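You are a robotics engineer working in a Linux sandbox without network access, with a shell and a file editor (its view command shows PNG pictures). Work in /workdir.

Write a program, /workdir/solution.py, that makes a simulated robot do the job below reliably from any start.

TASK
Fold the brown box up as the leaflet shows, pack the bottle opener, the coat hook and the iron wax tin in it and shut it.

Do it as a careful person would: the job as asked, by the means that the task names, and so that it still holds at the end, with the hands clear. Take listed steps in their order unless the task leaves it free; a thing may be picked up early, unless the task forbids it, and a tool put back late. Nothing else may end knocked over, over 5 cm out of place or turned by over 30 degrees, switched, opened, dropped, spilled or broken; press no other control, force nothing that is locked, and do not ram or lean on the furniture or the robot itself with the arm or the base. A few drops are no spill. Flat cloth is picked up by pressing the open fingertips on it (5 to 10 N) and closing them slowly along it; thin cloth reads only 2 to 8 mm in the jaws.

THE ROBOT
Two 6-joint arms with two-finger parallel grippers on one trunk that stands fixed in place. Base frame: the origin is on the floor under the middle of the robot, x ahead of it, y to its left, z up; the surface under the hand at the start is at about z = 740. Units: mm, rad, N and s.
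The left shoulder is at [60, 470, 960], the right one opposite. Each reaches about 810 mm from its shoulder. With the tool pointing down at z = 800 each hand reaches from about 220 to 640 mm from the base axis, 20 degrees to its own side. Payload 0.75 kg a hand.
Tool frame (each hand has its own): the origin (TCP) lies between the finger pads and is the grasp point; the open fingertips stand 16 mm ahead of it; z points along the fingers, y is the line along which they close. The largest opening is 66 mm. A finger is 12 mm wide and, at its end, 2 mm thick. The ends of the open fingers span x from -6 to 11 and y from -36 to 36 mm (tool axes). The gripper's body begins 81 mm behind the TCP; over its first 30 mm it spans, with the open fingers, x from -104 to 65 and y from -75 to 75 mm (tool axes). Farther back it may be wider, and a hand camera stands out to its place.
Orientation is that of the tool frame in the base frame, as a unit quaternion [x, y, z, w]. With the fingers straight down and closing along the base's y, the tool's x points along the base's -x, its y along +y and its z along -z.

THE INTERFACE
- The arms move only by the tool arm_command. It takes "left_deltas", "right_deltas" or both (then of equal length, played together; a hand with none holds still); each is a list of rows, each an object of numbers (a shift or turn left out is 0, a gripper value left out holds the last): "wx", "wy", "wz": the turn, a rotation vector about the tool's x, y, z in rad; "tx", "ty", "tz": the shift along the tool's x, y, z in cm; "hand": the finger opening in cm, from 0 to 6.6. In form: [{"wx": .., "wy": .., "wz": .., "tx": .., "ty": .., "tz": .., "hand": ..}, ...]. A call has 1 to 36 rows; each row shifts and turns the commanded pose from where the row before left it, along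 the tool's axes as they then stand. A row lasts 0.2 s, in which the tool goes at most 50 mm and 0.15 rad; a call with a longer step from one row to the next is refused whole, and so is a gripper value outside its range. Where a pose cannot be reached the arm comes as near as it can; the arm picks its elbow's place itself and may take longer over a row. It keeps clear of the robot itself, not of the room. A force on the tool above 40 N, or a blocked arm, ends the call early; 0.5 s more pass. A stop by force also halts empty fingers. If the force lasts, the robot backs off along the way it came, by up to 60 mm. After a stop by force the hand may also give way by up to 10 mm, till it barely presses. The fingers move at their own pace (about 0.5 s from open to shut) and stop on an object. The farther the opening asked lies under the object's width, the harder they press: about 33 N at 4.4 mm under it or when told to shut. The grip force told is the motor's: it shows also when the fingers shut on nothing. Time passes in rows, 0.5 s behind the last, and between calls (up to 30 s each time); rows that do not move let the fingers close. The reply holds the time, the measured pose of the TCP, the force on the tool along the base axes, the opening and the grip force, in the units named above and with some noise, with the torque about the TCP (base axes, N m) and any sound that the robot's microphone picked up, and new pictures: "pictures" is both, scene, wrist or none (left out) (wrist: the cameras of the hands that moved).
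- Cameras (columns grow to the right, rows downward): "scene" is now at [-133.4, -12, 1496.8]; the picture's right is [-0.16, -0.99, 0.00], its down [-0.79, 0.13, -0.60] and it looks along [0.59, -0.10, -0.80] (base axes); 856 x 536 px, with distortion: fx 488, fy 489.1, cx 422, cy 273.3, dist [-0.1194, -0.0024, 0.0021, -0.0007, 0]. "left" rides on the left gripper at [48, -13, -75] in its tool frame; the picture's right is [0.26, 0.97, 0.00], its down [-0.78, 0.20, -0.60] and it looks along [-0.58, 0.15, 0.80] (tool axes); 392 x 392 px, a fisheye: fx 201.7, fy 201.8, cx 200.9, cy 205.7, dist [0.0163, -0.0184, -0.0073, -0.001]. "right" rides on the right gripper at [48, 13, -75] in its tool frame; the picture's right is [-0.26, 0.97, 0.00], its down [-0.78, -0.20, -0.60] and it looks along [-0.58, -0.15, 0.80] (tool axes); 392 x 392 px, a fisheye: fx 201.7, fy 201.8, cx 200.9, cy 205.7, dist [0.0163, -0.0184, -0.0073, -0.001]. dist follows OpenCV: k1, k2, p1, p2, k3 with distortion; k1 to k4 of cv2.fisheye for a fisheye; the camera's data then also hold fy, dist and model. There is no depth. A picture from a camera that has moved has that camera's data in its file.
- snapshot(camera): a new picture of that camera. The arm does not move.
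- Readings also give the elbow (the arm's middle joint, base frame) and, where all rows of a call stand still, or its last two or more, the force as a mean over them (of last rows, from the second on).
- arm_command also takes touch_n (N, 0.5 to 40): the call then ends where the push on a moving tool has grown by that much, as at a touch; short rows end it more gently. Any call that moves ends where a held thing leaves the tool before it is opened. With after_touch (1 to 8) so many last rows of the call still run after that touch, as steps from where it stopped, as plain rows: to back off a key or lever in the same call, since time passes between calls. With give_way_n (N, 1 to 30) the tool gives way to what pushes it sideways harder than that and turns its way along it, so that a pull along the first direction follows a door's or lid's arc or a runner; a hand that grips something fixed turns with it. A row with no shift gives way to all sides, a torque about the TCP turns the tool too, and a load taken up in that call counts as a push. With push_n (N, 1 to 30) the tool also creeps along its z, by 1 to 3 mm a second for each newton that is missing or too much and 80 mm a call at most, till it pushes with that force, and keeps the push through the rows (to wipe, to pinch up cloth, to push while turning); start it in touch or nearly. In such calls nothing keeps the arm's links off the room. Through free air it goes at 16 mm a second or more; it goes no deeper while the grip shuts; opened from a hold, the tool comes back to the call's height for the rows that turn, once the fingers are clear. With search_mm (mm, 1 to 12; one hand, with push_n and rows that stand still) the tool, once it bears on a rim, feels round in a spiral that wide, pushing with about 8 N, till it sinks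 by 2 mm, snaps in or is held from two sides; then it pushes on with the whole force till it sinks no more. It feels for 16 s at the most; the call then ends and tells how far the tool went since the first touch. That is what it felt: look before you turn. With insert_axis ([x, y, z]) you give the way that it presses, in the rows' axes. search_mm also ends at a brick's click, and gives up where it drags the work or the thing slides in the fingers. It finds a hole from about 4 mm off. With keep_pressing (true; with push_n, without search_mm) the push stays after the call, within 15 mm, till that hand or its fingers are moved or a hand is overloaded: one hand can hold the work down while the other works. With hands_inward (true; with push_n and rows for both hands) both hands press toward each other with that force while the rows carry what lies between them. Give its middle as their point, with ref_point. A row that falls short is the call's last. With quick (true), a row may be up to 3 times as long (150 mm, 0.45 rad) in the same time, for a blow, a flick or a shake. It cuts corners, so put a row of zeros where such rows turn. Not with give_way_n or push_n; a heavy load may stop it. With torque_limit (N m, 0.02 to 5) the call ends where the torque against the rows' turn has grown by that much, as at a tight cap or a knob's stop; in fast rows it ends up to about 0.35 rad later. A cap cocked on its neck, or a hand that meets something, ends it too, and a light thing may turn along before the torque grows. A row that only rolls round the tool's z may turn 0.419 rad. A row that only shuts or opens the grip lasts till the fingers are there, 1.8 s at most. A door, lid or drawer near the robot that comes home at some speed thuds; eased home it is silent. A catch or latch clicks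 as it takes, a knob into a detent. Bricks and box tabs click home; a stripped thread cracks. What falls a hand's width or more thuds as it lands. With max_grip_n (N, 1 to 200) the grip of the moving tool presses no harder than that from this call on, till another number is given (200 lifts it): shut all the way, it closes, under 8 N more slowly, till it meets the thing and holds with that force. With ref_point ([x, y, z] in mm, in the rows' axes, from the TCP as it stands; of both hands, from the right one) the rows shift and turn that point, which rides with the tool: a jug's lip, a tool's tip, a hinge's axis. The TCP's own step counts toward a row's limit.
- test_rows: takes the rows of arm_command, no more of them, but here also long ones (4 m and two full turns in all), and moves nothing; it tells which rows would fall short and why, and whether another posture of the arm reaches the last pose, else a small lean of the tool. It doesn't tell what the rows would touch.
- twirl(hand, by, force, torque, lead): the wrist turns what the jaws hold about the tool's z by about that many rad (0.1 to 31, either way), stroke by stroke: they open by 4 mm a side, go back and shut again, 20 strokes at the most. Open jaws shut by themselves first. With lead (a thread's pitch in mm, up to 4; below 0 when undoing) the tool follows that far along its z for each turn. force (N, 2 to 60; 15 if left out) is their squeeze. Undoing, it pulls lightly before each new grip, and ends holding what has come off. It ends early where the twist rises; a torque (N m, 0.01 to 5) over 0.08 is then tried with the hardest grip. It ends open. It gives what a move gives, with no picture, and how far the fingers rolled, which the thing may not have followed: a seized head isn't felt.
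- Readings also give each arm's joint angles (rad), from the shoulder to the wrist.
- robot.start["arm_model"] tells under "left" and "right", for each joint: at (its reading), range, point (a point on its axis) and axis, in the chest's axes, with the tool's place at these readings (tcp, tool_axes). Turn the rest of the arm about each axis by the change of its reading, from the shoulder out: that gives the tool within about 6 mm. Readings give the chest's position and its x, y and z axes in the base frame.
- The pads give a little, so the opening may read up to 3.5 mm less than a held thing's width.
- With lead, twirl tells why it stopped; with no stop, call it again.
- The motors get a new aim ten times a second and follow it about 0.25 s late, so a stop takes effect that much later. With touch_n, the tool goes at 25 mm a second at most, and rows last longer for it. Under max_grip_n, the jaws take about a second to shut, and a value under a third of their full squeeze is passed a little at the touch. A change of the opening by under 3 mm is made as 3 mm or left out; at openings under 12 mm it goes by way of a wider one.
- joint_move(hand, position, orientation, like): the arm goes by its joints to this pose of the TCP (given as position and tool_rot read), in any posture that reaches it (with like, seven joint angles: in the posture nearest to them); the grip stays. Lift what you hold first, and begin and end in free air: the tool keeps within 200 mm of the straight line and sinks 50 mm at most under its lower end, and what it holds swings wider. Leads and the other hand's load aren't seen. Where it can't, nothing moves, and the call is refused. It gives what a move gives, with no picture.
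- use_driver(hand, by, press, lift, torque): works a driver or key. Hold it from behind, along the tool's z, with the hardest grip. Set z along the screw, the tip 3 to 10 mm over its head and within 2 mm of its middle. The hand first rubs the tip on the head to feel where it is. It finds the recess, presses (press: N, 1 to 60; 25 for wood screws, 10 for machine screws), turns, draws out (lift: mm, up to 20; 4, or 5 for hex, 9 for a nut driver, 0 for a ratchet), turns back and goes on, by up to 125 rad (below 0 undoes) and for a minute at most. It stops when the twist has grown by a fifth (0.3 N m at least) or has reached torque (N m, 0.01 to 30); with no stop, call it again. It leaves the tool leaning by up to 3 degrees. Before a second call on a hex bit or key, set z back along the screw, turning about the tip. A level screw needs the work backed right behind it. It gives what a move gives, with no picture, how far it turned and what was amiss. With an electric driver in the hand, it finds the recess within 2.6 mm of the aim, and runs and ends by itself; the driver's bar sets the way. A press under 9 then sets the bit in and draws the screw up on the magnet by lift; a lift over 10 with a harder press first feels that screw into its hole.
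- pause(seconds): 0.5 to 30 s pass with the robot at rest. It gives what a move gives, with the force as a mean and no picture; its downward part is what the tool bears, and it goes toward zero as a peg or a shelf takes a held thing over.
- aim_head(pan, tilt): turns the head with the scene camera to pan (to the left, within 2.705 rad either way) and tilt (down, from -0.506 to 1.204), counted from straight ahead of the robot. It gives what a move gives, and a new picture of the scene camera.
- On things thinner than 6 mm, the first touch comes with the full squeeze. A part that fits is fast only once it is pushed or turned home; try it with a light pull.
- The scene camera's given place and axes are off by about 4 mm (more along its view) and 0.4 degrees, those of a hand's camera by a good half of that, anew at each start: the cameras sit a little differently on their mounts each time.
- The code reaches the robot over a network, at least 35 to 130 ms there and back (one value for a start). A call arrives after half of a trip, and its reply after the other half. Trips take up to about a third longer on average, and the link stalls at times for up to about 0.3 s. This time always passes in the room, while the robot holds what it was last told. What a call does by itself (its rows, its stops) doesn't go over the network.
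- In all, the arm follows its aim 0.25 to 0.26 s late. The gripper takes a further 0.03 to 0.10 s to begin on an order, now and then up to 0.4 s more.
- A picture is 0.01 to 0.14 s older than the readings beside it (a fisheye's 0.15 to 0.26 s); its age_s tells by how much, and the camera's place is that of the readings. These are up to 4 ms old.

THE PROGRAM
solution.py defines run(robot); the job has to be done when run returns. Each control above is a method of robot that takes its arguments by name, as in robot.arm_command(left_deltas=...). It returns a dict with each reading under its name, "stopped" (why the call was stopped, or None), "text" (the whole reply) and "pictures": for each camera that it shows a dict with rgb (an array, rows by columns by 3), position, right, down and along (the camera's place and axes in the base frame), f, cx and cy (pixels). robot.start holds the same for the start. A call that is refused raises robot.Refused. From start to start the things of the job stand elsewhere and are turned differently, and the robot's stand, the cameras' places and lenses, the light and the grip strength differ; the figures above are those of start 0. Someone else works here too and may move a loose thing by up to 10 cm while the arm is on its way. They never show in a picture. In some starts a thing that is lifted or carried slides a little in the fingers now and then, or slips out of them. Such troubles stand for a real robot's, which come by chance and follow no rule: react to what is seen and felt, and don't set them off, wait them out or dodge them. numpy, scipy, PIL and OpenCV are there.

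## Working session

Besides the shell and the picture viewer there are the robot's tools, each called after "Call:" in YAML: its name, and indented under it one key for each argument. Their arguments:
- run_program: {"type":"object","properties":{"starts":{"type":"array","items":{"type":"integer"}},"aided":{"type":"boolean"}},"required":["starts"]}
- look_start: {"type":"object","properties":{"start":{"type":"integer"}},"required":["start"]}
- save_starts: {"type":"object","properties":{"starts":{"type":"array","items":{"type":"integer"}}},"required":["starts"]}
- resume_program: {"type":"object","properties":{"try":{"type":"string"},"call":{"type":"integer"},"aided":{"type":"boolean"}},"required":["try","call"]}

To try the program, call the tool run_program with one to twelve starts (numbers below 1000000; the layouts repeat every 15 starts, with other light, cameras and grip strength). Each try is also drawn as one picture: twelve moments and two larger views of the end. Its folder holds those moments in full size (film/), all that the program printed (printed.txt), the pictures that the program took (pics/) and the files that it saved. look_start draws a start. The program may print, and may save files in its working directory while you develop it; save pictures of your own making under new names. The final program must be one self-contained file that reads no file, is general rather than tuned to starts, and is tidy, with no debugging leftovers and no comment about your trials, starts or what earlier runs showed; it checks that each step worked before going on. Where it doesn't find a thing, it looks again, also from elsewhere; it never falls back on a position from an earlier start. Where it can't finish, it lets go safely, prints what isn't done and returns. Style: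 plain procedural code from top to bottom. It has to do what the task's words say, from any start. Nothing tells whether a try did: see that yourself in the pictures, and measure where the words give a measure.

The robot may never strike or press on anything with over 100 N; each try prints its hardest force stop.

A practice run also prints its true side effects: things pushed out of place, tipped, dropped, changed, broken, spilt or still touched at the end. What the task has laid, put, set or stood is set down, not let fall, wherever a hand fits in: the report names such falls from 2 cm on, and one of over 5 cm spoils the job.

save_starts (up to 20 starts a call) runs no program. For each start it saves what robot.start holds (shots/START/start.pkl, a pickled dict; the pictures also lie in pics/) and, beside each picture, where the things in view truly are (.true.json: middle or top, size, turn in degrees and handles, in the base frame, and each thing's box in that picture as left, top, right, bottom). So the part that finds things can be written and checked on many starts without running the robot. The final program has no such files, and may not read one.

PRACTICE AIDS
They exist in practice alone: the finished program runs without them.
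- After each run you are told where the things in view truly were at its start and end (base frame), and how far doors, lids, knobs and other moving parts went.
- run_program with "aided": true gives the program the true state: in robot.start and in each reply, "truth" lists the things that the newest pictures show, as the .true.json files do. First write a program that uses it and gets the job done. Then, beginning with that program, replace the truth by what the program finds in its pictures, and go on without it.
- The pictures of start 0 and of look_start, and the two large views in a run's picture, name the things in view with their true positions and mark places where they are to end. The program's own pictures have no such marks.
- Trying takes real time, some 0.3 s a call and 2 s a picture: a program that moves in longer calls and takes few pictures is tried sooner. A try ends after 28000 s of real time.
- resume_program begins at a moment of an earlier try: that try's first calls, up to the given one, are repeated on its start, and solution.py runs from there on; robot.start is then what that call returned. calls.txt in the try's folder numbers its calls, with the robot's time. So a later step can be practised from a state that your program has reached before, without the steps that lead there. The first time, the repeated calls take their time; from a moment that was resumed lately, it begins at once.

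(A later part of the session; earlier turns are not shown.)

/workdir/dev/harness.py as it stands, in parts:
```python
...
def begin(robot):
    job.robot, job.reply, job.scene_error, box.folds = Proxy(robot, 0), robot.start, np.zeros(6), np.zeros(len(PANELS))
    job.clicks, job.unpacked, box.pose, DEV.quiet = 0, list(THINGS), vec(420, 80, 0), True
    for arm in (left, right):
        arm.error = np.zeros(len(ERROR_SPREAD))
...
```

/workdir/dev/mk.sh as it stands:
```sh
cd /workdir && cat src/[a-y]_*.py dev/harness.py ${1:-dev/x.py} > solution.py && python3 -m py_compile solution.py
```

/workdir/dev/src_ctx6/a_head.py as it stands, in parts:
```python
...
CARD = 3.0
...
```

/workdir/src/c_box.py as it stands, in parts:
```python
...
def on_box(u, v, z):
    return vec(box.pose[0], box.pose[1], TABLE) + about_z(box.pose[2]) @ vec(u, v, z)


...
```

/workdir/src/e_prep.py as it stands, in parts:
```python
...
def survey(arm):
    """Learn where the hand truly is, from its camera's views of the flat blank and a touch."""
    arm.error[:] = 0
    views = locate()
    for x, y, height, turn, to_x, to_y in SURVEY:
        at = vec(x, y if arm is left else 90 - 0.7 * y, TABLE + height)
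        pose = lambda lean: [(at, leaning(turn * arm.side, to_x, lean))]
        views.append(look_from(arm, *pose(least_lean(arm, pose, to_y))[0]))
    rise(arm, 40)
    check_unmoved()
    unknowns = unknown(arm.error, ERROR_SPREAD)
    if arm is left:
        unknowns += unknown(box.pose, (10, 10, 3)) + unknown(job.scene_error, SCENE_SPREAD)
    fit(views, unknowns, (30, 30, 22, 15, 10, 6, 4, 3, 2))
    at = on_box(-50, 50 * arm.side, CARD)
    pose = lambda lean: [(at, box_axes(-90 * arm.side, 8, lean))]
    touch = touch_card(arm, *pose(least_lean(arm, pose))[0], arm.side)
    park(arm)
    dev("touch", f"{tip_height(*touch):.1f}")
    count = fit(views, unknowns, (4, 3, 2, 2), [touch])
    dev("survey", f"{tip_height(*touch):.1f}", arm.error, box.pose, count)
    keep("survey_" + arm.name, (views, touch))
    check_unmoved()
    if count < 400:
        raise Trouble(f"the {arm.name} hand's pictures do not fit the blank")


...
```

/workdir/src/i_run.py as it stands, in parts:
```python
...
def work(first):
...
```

```bash
cd /workdir; cat src/g_shut.py src/h_pack.py src/i_run.py; cat dev/harness.py
```

```text
def set_back_ears():
    """The rear wall can only rise past ears that stay square by themselves."""
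    locate(left)
    place_box(365, 95)
    park(left)
    hold_down(right, 0, -73, -90, 40, 12, 52)
    fold_ear(1, 1, 162)
    fold_ear(-1, 1, 162)
    let_up(right)
    park(right)


def crease_lid():
    # The flap is only half folded: its spring is what keeps the lid shut.
    fold_over("flap", 0, 39.2, 30, (385, 70))
    fold_over("near wing", 212, 39.8, 89, (385, 70))
    fold_over("far wing", 212, 39.8, 89, (367, 55))



def raise_lid():
    """Take the lid by its flap and lift it till the back wall stands."""
    def grip(lift):
        folds = dict(back=0.72 * lift, lid=0.28 * lift, flap=min(max(fold_of("flap"), 55), 138 - lift))
        return dict(at=on_panel("flap", 0, FLAP_CREASE + 18, -CARD / 2, folds), push=vec(0, 0, lift / 50),
                    axes=box_axes(0, 0, 90 - lift - folds["flap"]) @ about_y(-12))

    locate(left)
    place_box(365, 90)
    park(left)
    hold_down(right, 0, 18, -90, 36, 15)
    begin, way = grip(0), [grip(lift) for lift in range(10, 101, 10)]
    swing(left, begin["at"] - 70 * begin["axes"][:, 2], begin["axes"], 30.0)
    move(left, begin, pace=20)
    learn_trim(left)
    move(left, dict(gap=0.0), max_grip_n=15)
    move(left, *way, pace=12)
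    wait(6)
    dev("held")
    move(left, *way[:3:-1], pace=12)
    move(left, dict(gap=30.0, push=press(0)))
    rise(left, 70)
    park(left)
    let_up(right)
    park(right)
    set_folds(dict(back=40))
    locate(folds=["back"])
    if fold_of("back") < 25:
        raise Trouble("the rear wall does not stay up")


def shut_lid():
    """The left hand backs the rear wall and tips the lid over; the right one steadies the box, then tucks the flap in."""
    locate(folds=["back", "lid"])
    place_box(*PACKING_PLACE)
    park(left)
    forward = about_z(box.pose[2]) @ vec(0, -1, 0)
    DEV.quiet = False
    reach_in(right, on_box(0, -HALF_WIDTH - 6, 38), box_axes(-90, 0, -40), 50.0, 0, (0, -12, 0))
    swing(left, on_box(0, 280, 170), box_axes(0, 0, 70), OPEN, 1)
    move(left, dict(at=on_box(0, 270, 35)), dict(at=on_box(0, 220, 35)), finger=1, pace=25)
    learn_trim(left)
    heel = on_box(0, HALF_WIDTH + 2, 35)
    for v in (160, 120, 100):
        move(left, dict(at=on_box(0, v, 35)), finger=1, pace=8)
    move(left, dict(at=heel, push=2.5 * forward), finger=1, pace=8)
    for roll in (62, 54, 46, 38):
        move(left, dict(at=heel, axes=box_axes(0, 0, roll), push=1.5 * forward + press(1.5)), finger=1, pace=4)
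    move(left, dict(push=press(1.5)), finger=1)
    move(right, dict(at=on_box(0, -118, 41)), dict(at=on_box(0, -118, 125)), dict(at=on_box(0, -85, 128)), pace=15)
    learn_trim(right)
    for lid, flap in ((63, 60), (63, 75), (63, 90), (64, 102), (67, 107), (70, 108), (73, 108), (76, 107), (79, 104), (82, 100)):
        folds = dict(back=90, lid=lid, flap=flap)
        at, force = on_panel("flap", 0, FLAP_CREASE + 22, 4.2, folds), 0.062 * (flap - 50)
        inward = (on_panel("flap", 0, FLAP_CREASE + 22, 3.2, folds) - at) * force
        send_both(plan(left, [dict(at=heel, axes=box_axes(0, 0, 38 - (lid - 63) / 1.15), push=press(1.5) + (0.5 + force) * forward)], 1, 4),
                  plan(right, [dict(at=vec(*at[:2], max(at[2] - 3.5, TABLE + 58)), push=inward)], 0, 6))
    move(left, dict(push=press(1.5) + forward), finger=1)
    move(right, dict(at=on_box(0, -90, 62), push=press(0)), dict(at=on_box(0, -90, 95)), dict(at=on_box(0, -52, 95)), pace=15)
    move(right, dict(at=on_box(0, -52, 56)), dict(push=press(8)), pace=4)
    move(left, dict(at=heel + vec(0, 0, 8) - 10 * forward, push=press(0)), finger=1)
    rise(left, 90)
    park(left)
    wait(8)
    let_up(right)
    park(right)
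    set_folds(dict(back=88, lid=93, flap=86))
    wait(5)
    locate(folds=["lid"])
    if fold_of("lid") < 84:
        set_folds(dict(back=48, lid=52, flap=55))
        raise Trouble("the lid does not stay shut")



# ---------------------------------------------------------------- packing

def arc(a, b, radius, begin, end):
    return [(a + radius * np.cos(t), b + radius * np.sin(t)) for t in np.radians(np.linspace(begin, end, 13))]


# Seen from above, each thing is a few strokes (points, width). It is gripped at a point across a width, and has
# its place (u, v, turn) in the box.
THINGS = {
    "bottle opener": SimpleNamespace(strokes=[([(-51, 0), (14, 0)], 16), (arc(38.5, 0, 15.5, 0, 360), 9)],
                                     grip=(3, 0), width=13, place=(-46, 4, 90)),
    "coat hook": SimpleNamespace(strokes=[([(51, 21), *arc(-33, 2, 19, 90, 270), (-19, -17), (-19, -22)], 9)],
                                 grip=(-4, 21), width=5, place=(31, 4, -90)),
    "iron wax tin": SimpleNamespace(strokes=[([(0, 0), (0, 0)], 52)], grip=(0, 0), width=48, place=(3, -18, 90)),
}
BESIDE_BOX, PACKING_PLACE = (170, 780, -460, 120), (345, 40)


def thing_shape(name, turn, step, size, wider=0):
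    shape = np.zeros((2 * size + 1, 2 * size + 1), np.uint8)
    for points, width in THINGS[name].strokes:
        cells = np.array(points, float) @ about_z(turn)[:2, :2].T / step + size
        cv2.polylines(shape, [np.round(16 * cells[:, ::-1]).astype(np.int32, order="C")], False, 255,
                      int((width + wider) / step), cv2.LINE_AA, 4)
    return shape.astype(np.float32) / 255


def clear_of_fingers(view):
    """The part of a hand's picture that its open fingers and the lens's rim leave free."""
    clear = (view.bright > 5).astype(np.uint8)
    if view.arm:
        place, axes = true_pose(view.arm, view.q)
        for finger in (-1, 1):
            corners = [(2 + x * (7 + 0.33 * depth), finger * y, 18 - depth)
                       for depth in (0, 30, 60, 85) for x in (-1, 1) for y in (31 + 0.1 * depth, 38 + 0.45 * depth)]
            cv2.fillConvexPoly(clear, cv2.convexHull(project(view, place + np.array(corners) @ axes.T).astype(np.int32)), 0)
    return clear


def find_things(view, names, area, on_card=False):
    """Lay the things' shapes on what differs in colour from the table or the card: for each, how well it fits and its pose."""
    step, size = 1.5, 48
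    clear = clear_of_fingers(view) & (on_card or silhouette(view) == 0)
    (tone, places), (bright, _), (clear, _) = (from_above(view, image, step, TABLE + 9, area) for image in (view.tone, view.bright, clear))
    clear = clear > 0.9
    if on_card:
        tone *= (bright + 10) / np.maximum(bright + 6 - np.percentile(bright[clear], 1), 6)
        likeness = cv2.dilate((0.72 - tone / np.median(tone[clear])) / 0.25, np.ones((3, 3)))
    else:
        tone += 0.07 * np.clip(2 - 2 * bright / np.percentile(bright[clear], 70), 0, 1)
        likeness = (tone - np.percentile(tone[clear], 30) - 0.035) / 0.05
    likeness = np.where(clear, np.clip(likeness, 0, 1), 0.3).astype(np.float32)
    likeness = cv2.copyMakeBorder(likeness, size, size, size, size, cv2.BORDER_REPLICATE)
    found = {}
    for name in sorted(names, key=lambda name: -THINGS[name].width):
        def match(turn):
            shape = thing_shape(name, turn, step, size)
            margin = thing_shape(name, turn, step, size, 24) - thing_shape(name, turn, step, size, 8)
            score = cv2.matchTemplate(likeness, shape / shape.sum() - margin / margin.sum(), cv2.TM_CCORR)
            return score.max(), turn, np.unravel_index(score.argmax(), score.shape)

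        turn = max(map(match, range(0, 360, 8)))[1]
        score, turn, (row, column) = max(map(match, np.arange(turn - 6, turn + 7, 1.5)))
        found[name] = score, vec(*places[row, column][:2], turn)
        if score > 0.65:
            likeness[row:row + 2 * size + 1, column:column + 2 * size + 1] *= 1 - thing_shape(name, turn, step, size, 10)
    DEV.like = likeness
    return found


def off_box(place):
    """How far a place lies outside the box's walls."""
    return np.max(np.abs(about_z(box.pose[2])[:2, :2].T @ (place[:2] - box.pose[:2])) - (HALF_LENGTH, HALF_WIDTH))


def on_thing(name, pose, height=3):
    """The place at which a thing with this pose is gripped."""
    return vec(*pose[:2], TABLE + height + CARD * (off_box(pose) < 0)) + about_z(pose[2]) @ vec(*THINGS[name].grip, 0)


def pose_in_box(name):
    u, v, turn = THINGS[name].place
    return vec(*on_box(u, v, 0)[:2], box.pose[2] + turn)


def can_grip(at, axes):
    """Whether the right hand reaches this place and the air above it, with its body off the robot's stand."""
    body = at + np.array([(-115, 0, -111), (70, 0, -86), (0, 75, -92), (0, -75, -92)]) @ axes.T
    return (np.all((body[:, 0] > 185) | (body[:, 2] > 860)) and
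            all(joints_for(right, at + vec(3, 3, height) - axes @ fingertip(0, 0), axes) is not None for height in (0, 80)))


def grip_turns(name, pose):
    """The turns of the hand at which it can take the thing, the least first."""
    turns = range(0, 360, 45) if name == "iron wax tin" else (pose[2], pose[2] + 180)
    return sorted(turns, key=lambda turn: abs((turn + 225) % 360 - 180))


def any_grip(name, pose):
    """The hand's axes for taking a thing where it lies, leaning toward the shoulder as little as will do."""
    at = on_thing(name, pose)
    back = (shoulder(right) - at)[:2] / np.linalg.norm((shoulder(right) - at)[:2])
    for lean in range(0, 50, 3):
        for turn in grip_turns(name, pose):
            if can_grip(at, leaning(turn, *(lean * back))):
                return leaning(turn, *(lean * back))
    raise Trouble(f"the {name} lies out of reach")


def way_into_box(name, pose):
    """The hand's axes and place for taking the thing, and for setting it down in the box, or None."""
    goal = pose_in_box(name)
    for lean in range(0, 22, 3):
        for end in (box_axes(-90, 0, -lean), box_axes(90, 0, -lean)):
            for begin_turn in range(0, 360, 30) if name == "iron wax tin" else [pose[2]]:
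                way = on_thing(name, pose), about_z(begin_turn - goal[2]) @ end, on_thing(name, goal), end
                if can_grip(*way[:2]) and can_grip(*way[2:]):
                    return way
    return None


def way_nearer(name, pose, others):
    """The same for setting it down on a free spot of the table that is easy to reach."""
    axes = any_grip(name, pose)
    spots = [vec(x, y, pose[2]) for x in range(330, 460, 30) for y in range(-380, -170, 30)]
    spots = [spot for spot in spots if can_grip(on_thing(name, spot), axes)]
    if not spots:
        raise Trouble(f"there is no spot to which the {name} can be moved")
    spot = max(spots, key=lambda spot: min([170] + [np.linalg.norm(spot[:2] - other[:2]) for other in others]) - abs(spot[1] + 240) / 20)
    return on_thing(name, pose), axes, on_thing(name, spot), axes


def seek(name, names):
    """Find a thing on the table, from the head or else from the hand, and make sure of it from right above."""
    for lookout in (None, (330, -190, 180), (480, -230, 0), (330, -330, 150), (400, -120, -70)):
        if lookout:
            view = look_from(right, vec(*lookout[:2], TABLE + 200), leaning(lookout[2]))
        else:
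            park(right)
            view = locate()[0]
        found = find_things(view, names, BESIDE_BOX)
        dev("found", *(f"{n[:4]} {s:.2f} {p}" for n, (s, p) in found.items()))
        score, pose = found[name]
        for _ in range(3):
            if score < 0.55:
                break
            way, before = way_into_box(name, pose), pose
            view = look_from(right, on_thing(name, pose, 80), way[1] if way else any_grip(name, pose))
            score, pose = find_things(view, [name], around(pose, 150))[name]
            dev("close", f"{score:.2f}", pose)
            keep("close", view)
            if score > 0.62 and np.linalg.norm(pose[:2] - before[:2]) < 25:
                return pose, [other for key, (fits, other) in found.items() if key != name and fits > 0.55]
    raise Trouble(f"the {name} is not to be seen")


def carry_thing(arm, name, begin, begin_axes, end, end_axes):
    """Take a thing and set it down; gives whether it was still in the fingers then."""
    width = THINGS[name].width
    gap = min(width + 24, OPEN)

    def holds():
        return width - 5 < read_gap(arm) < width + 5 and read_gap(arm) > 1.2

    begin = begin + vec(0, 0, tip_drop(begin_axes) + gap / 2 * abs(begin_axes[2, 1]))
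    end = end + vec(0, 0, tip_drop(end_axes) + gap / 2 * abs(end_axes[2, 1]))
    swing(arm, begin + vec(0, 0, 70), begin_axes, gap)
    move(arm, dict(at=begin + vec(0, 0, 26)), pace=20)
    learn_trim(arm)
    move(arm, dict(at=begin), pace=7)
    if read_tip(arm, 0)[2] < begin[2] + 6:
        move(arm, dict(gap=0.0), pace=OPEN, max_grip_n=30)
        wait(1)
        dev("gripped", read_gap(arm))
    for at, axes in ((begin + vec(0, 0, 72), begin_axes), (end + vec(0, 0, 68), end_axes)):
        if holds():
            swing(arm, at, axes)
    if holds():
        move(arm, dict(at=end + vec(0, 0, 8)), pace=12)
        move(arm, dict(at=end, push=press(3)), pace=3)
        dev("set", read_gap(arm), read_tip(arm, 0) - end)
    done = holds()
    move(arm, dict(gap=min(read_gap(arm) + 14, OPEN)), pace=OPEN)
    wait(0.5)
    rise(arm, 75)
    return done


def pack(name):
    """Put one of the things that still lie on the table into the box, and see that it lies in its place there."""
    pose, regrips = None, 0
    for _ in range(8):
        if pose is None:
            pose, others = seek(name, job.unpacked)
        crowded = 0 < off_box(on_thing(name, pose)) < 48
        place_box(*(PACKING_PLACE + vec(0, 70) * crowded), 18)
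        park(left)
        way = None if crowded else way_into_box(name, pose)
        set_down, pose = carry_thing(right, name, *(way or way_nearer(name, pose, others))), None
        if way:
            view = look_from(right, way[2] + vec(0, 0, 80), way[3])
            score, found = find_things(view, [name] + [other for other in THINGS if other not in job.unpacked], around(box.pose, 85), True)[name]
            dev("inside", f"{score:.2f}", found, pose_in_box(name))
            keep("packed", view)
            miss = (found - pose_in_box(name) + 180) % 360 - 180
            astray = score > 0.66 and (np.linalg.norm(miss[:2]) > 12 or abs(miss[2]) > 15 and name != "iron wax tin")
            if (set_down and not astray) or (score > 0.66 and regrips > 1):
                return
            if score > 0.66:
                pose, regrips = found, regrips + 1
    raise Trouble(f"the {name} is not packed")


def pack_things():
    while job.unpacked:
        locate()
        pack(job.unpacked[0])
        job.unpacked.pop(0)
    park(right)


# ---------------------------------------------------------------- the job

def get_ready():
    for arm in (left, right):
        home(arm)
    note(job.robot.aim_head(pan=0.05, tilt=0.98))
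    search_box(snapshot())


STEPS = [("finding the blank", get_ready), ("gauging the left hand", lambda: survey(left)), ("gauging the right hand", lambda: survey(right)),
         ("folding the sides", fold_sides), ("folding the ears", fold_ears), ("creasing the front wall", crease_front),
         ("locking the front wall", lock_front), ("setting the rear ears", set_back_ears), ("folding the flap and wings", crease_lid),
         ("raising the rear wall", raise_lid), ("packing the things", pack_things), ("shutting the lid", shut_lid)]


def work(first):
    for number, (what, step) in list(enumerate(STEPS))[first:]:
        if what == DEV.stop: return
        for _ in range(4):
            try:
                step()
                break
            except (Trouble, job.robot.Refused) as trouble:
                print(f"Trouble in {what}: {trouble}")
                dev("where", [f'{f.name}:{f.lineno}' for f in traceback.extract_tb(trouble.__traceback__)][1:])
                withdraw()
        else:
            print("Not done:", ", ".join(what for what, _ in STEPS[number:]))
            return
        mark(str(number + 1))
    print("The box is folded, packed and shut.")


# ---------------------------------------------------------------- DEV
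import pickle, copy, traceback
np.set_printoptions(precision=1, suppress=True, linewidth=220)
SHORT = {'left side': 'near', 'right side': 'far', 'left front ear': 'nfe', 'left back ear': 'nbe', 'right front ear': 'ffe', 'right back ear': 'fbe',
         'front wall': 'front', 'wall top': 'top', 'inner wall': 'inner', 'back wall': 'back', 'lid': 'lid', 'left lid wing': 'nw', 'right lid wing': 'fw', 'lid flap': 'flap'}
class Proxy:
    def __init__(s, robot, n): s.r = robot; s.n = n; s.start = robot.start; s.Refused = robot.Refused; s.truth = {}; s.shown = {}; s.loud = True
    def __getattr__(s, name):
        def call(**kw):
            r = getattr(s.r, name)(**kw); s.n += 1
            T = r.get('truth', []); T = T['things'] if isinstance(T, dict) else T
            for t in T: s.truth[t['name']] = t
            if name == 'joint_move' and DEV.all: print(f' {s.n} joint_move', r['left_contact_force'], r['left_position'], r['right_position'], [l for l in r['text'].split('\n') if not l.startswith(('left_', 'right_', 'time', 'chest', 'head', 'left joints', 'right joints', 'stops so far'))])
            if name == 'arm_command' and r['stopped']: print(f' {s.n} stop', r['left_contact_force'], r['left_position'], r['right_position'])
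            if name == 'arm_command' and DEV.always and not DEV.quiet:
                arm = left if 'left_deltas' in kw else right; old = job.reply; job.reply = r
                a, b = true_pose(arm, arm.q), true_pose(arm, read_joints(arm)); job.reply = old
                tip = lambda P: P[0] + P[1] @ fingertip(0, 0)
                B = about_z(box.pose[2]).T if hasattr(box, 'pose') else np.eye(3); o = on_box(0, 0, 0) if hasattr(box, 'pose') else 0
                extra = [l for l in r['text'].split('\n') if not l.startswith(('left_', 'right_', 'time', 'chest', 'head', 'left joints', 'right joints', 'stops so far'))]
                f = lambda x: ' '.join('%.0f' % y for y in x); g = lambda x: ' '.join('%.1f' % y for y in x)
                ch = s.changes()
                if ch or extra or DEV.all: print(f" {s.n}{arm.name[0]} [{f(B @ (tip(a) - o))}] e[{f(B @ (tip(b) - tip(a)))}] F{r[arm.name + '_contact_force'][2]:.0f} g{r[arm.name + '_finger_gap']:.1f}/{r[arm.name + '_gripper_force']:.0f}", ch, *extra)
            return r
        return call
    def changes(s, every=False):
        out = []
        for n, t in sorted(s.truth.items()):
            if n == 'brown box': k, v, x = 'box', np.array([*t['centre'], t['yaw'], t['tilt']]), f"{t['centre'][0]:.0f},{t['centre'][1]:.0f},{t['centre'][2] - 741:.0f}/{t['yaw']:.0f}/{t['tilt']}"
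            elif n[10:] in SHORT: k, v, x = SHORT[n[10:]], np.array([t['now']]), '%.1f' % t['now']
            else: continue
            if np.abs(v - s.shown.get(k, 0)).max() > 0.7 or every and np.abs(v).max() > 0.7: out.append(f'{k}={x}'); s.shown[k] = v
        return ' '.join(out)
DEV = SimpleNamespace(all=False, quiet=False, always=True, kept=[], stop=None)
def dev(*a):
    ch = job.robot.changes()
    if a != ('held',) or ch: print(f'#{job.robot.n}', *a, ch)
def keep(name, data):
    def slim(x):
        if isinstance(x, SimpleNamespace) and hasattr(x, 'tone'):
            return SimpleNamespace(**{k: (v.astype(np.uint8) if k == 'rgb' else v.name if k == 'arm' and v else v) for k, v in vars(x).items() if k not in ('tone', 'bright', 'card', 'table')})
        if isinstance(x, (list, tuple)): return [slim(y) for y in x]
        return x
    pickle.dump(dict(data=slim(data), left=left.error, right=right.error, scene=job.scene_error, truth=job.robot.truth), open(f'{job.robot.n:04d}_{name}.pkl', 'wb'))
def mark(name):
    pickle.dump((job.robot.n, vars(left), vars(right), vars(box), {k: v for k, v in vars(job).items() if k not in ('robot',)}, job.robot.truth), open(f'mark_{name}.pkl', 'wb'))
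    print(f'MARK {name} call={job.robot.n} t={job.reply["time"]:.0f}', job.robot.changes(name in ('7', '10', '12')))
def resume(robot, path):
    n, l, r, b, j, t = pickle.load(open(path, 'rb'))
    vars(left).update(l); vars(right).update(r); vars(box).update(b); vars(job).update(j); job.robot = Proxy(robot, n); job.robot.truth = t; job.robot.changes()
    vars(job).setdefault('clicks', 0); vars(job).setdefault('unpacked', list(THINGS)); DEV.quiet = True
    for arm in (left, right):
        if not hasattr(arm, 'trim'): arm.trim, arm.aim = np.zeros(3), arm.q
def begin(robot):
    job.robot, job.reply, job.scene_error, box.folds = Proxy(robot, 0), robot.start, np.zeros(6), np.zeros(len(PANELS))
    job.clicks, job.unpacked, box.pose, DEV.quiet = 0, list(THINGS), vec(420, 80, 0), True
    for arm in (left, right):
        arm.error = np.zeros(len(ERROR_SPREAD))
def snap(*names):
    for n in names: job.robot.snapshot(camera=n)
def T(n):
    long = {v: k for k, v in SHORT.items()}
    return job.robot.truth['brown box ' + long[n]]['now']
def true_box():
    if hasattr(DEV, 'dry'): return
    t = job.robot.truth['brown box']; box.pose = vec(t['centre'][0] + 2.2, t['centre'][1] - 1.7, t['yaw'] + 0.4)
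def true_fold(*names):
    if hasattr(DEV, 'dry'): return
    for n in names: box.folds[NUMBER[{'nw': 'near wing', 'fw': 'far wing'}.get(n, n)]] = T(n)
```

```bash
cd /workdir; python3 - <<'E'
import re
p='src/e_prep.py'; s=open(p).read()
s=s.replace("at = on_box(-50, 50 * arm.side, CARD)","at = on_box(-50, 50 if arm is left else -150, CARD)")
open(p,'w').write(s)
E
cat > dev/x.py <<'E'
def run(robot):
    begin(robot)
    work(0)
E
sh dev/mk.sh; cat dev/dry.py | head -60; timeout 500 python3 dev/dry.py | tail -20; nproc
```

```text
"""Dry run of solution.py: kinematics and clearances only.  python3 dev/dry.py [-v]"""
import sys, runpy, pickle, numpy as np
from scipy.spatial import cKDTree
from scipy.spatial.transform import Rotation
import types
S = types.ModuleType('S'); exec(compile(open('/workdir/solution.py').read(), 'solution.py', 'exec'), S.__dict__)
def brick(x, y, z, step=8):
    g = [np.linspace(a, b, max(2, int((b - a) / step) + 1)) for a, b in (x, y, z)]
    P = np.stack(np.meshgrid(*g, indexing='ij'), -1).reshape(-1, 3)
    return P[np.any((P == P.min(0)) | (P == P.max(0)), 1)]
def hand_points(arm, gap):
    parts = {}
    for f in (-1, 1):
        pts = []
        for z in np.linspace(16, -76, 24):
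            d = 16 - z; w = min(5.5 + d * 0.33, 28); c = 2.5 * max(0, 1 - d / 68)
            for x in np.linspace(c - w, c + w, 2 + int(w / 3)):
                for y in np.linspace(0.114 * d, min(2 + 0.424 * d, 34), 2 + int(d / 20)):
                    pts.append((x, f * (gap / 2 + y), z))
        parts['finger%+d' % f] = np.array(pts)
    parts['rail'] = brick((-22, 22), (-75, 75), (-103, -76))
    parts['d405'] = np.vstack([brick((-115, -55), (-23, 23), (-140, -95)), brick((-60, -20), (-20, 20), (-125, -100))])
    parts['eye'] = brick((48, 70), (-13 * arm.side - 11, -13 * arm.side + 11), (-92, -70))
    parts['wrist'] = brick((-28, 28), (-28, 28), (-215, -103), 14)
    return parts
def world(arm, q, gap):
    p, R = S.true_pose(arm, q)
    out = {k: p + v @ R.T for k, v in hand_points(arm, gap).items()}
    _, _, J, _ = S.chain(q); J = J + S.shoulder(arm)
    ring = brick((-25, 25), (-25, 25), (-25, 25), 25)
    out['forearm'] = np.vstack([J[2] + t * (J[3] - J[2]) + ring for t in np.linspace(0, 1, 8)])
    return out
def panel_clear(P, skip=()):
    import cv2
    axes, org = S.panel_frames(S.box.folds); best = {}
    for i, (name, (*_, outline)) in enumerate(S.PANELS.items()):
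        L = (P - org[i]) @ axes[i]; o = np.array(outline)
        d = np.linalg.norm(np.maximum(0, np.maximum(np.r_[o.min(0), 0] - L, L - np.r_[o.max(0), 3])), axis=1)
        best[name] = d.min()
    return best
class Refused(Exception): pass
class Fake:
    Refused = Refused; start = {}
    def __init__(s): s.pose = {}; s.gap = {}; s.q = {}; s.n = 0
    def reply(s):
        r = dict(time=0, stopped=None, text='click', pictures={})
        for arm in (S.left, S.right):
            if not hasattr(arm, 'q'): arm.q, arm.gap = S.unchain(S.vec(330, 400 * arm.side, 1000) - S.shoulder(arm), S.DOWN), 66.0
            p, R = S.told_pose(arm, arm.q)
            r.update({arm.name + '_position': p, arm.name + '_tool_rot': Rotation.from_matrix(R).as_quat(), arm.name + '_finger_gap': max(arm.gap, 2.2),
                      arm.name + '_contact_force': np.zeros(3), arm.name + '_ft_torque': np.zeros(3), arm.name + '_gripper_force': 10.0})
        return r
    def __getattr__(s, name): return lambda **k: s.reply()
FAKE = Fake(); LOG = []
old_rows_to, old_send = S.rows_to, S.send
def rows_to(arm, q, *a):
    LOG.append((arm, q)); return old_rows_to(arm, q, *a)
def send(arm, rows, **o):
    worst = {}
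    def note(k, d):
left curl:747 rail~stand=25
left curl:747 rail~stand=23
left curl:747 rail~stand=21
left curl:750 rail~stand=22
left curl:752 rail~stand=22
-- raising the rear wall
left raise_lid:935 rail~other.forearm=16
left raise_lid:938 rail~other.forearm=22
-- shutting the lid
left shut_lid:963 rail~flap=0 eye~lid=2 rail~lid=3 eye~flap=7
left shut_lid:963 rail~lid=0 rail~flap=0 d405~lid=0 d405~flap=0
left shut_lid:963 rail~lid=0 d405~lid=0 d405~flap=0 d405~far wing=0
left shut_lid:964 rail~lid=0 d405~lid=0 d405~far wing=0 wrist~lid=0
left shut_lid:966 rail~lid=0 d405~lid=0 d405~far wing=0 wrist~lid=0
left shut_lid:966 rail~lid=0 d405~far wing=0 wrist~flap=0 forearm~flap=1
left shut_lid:966 rail~lid=0 d405~far wing=0 wrist~flap=3
left shut_lid:966 rail~lid=0 d405~far wing=8
left shut_lid:967 rail~lid=1
left send_both:238 rail~lid=2
left send_both:238 rail~lid=7
2
```

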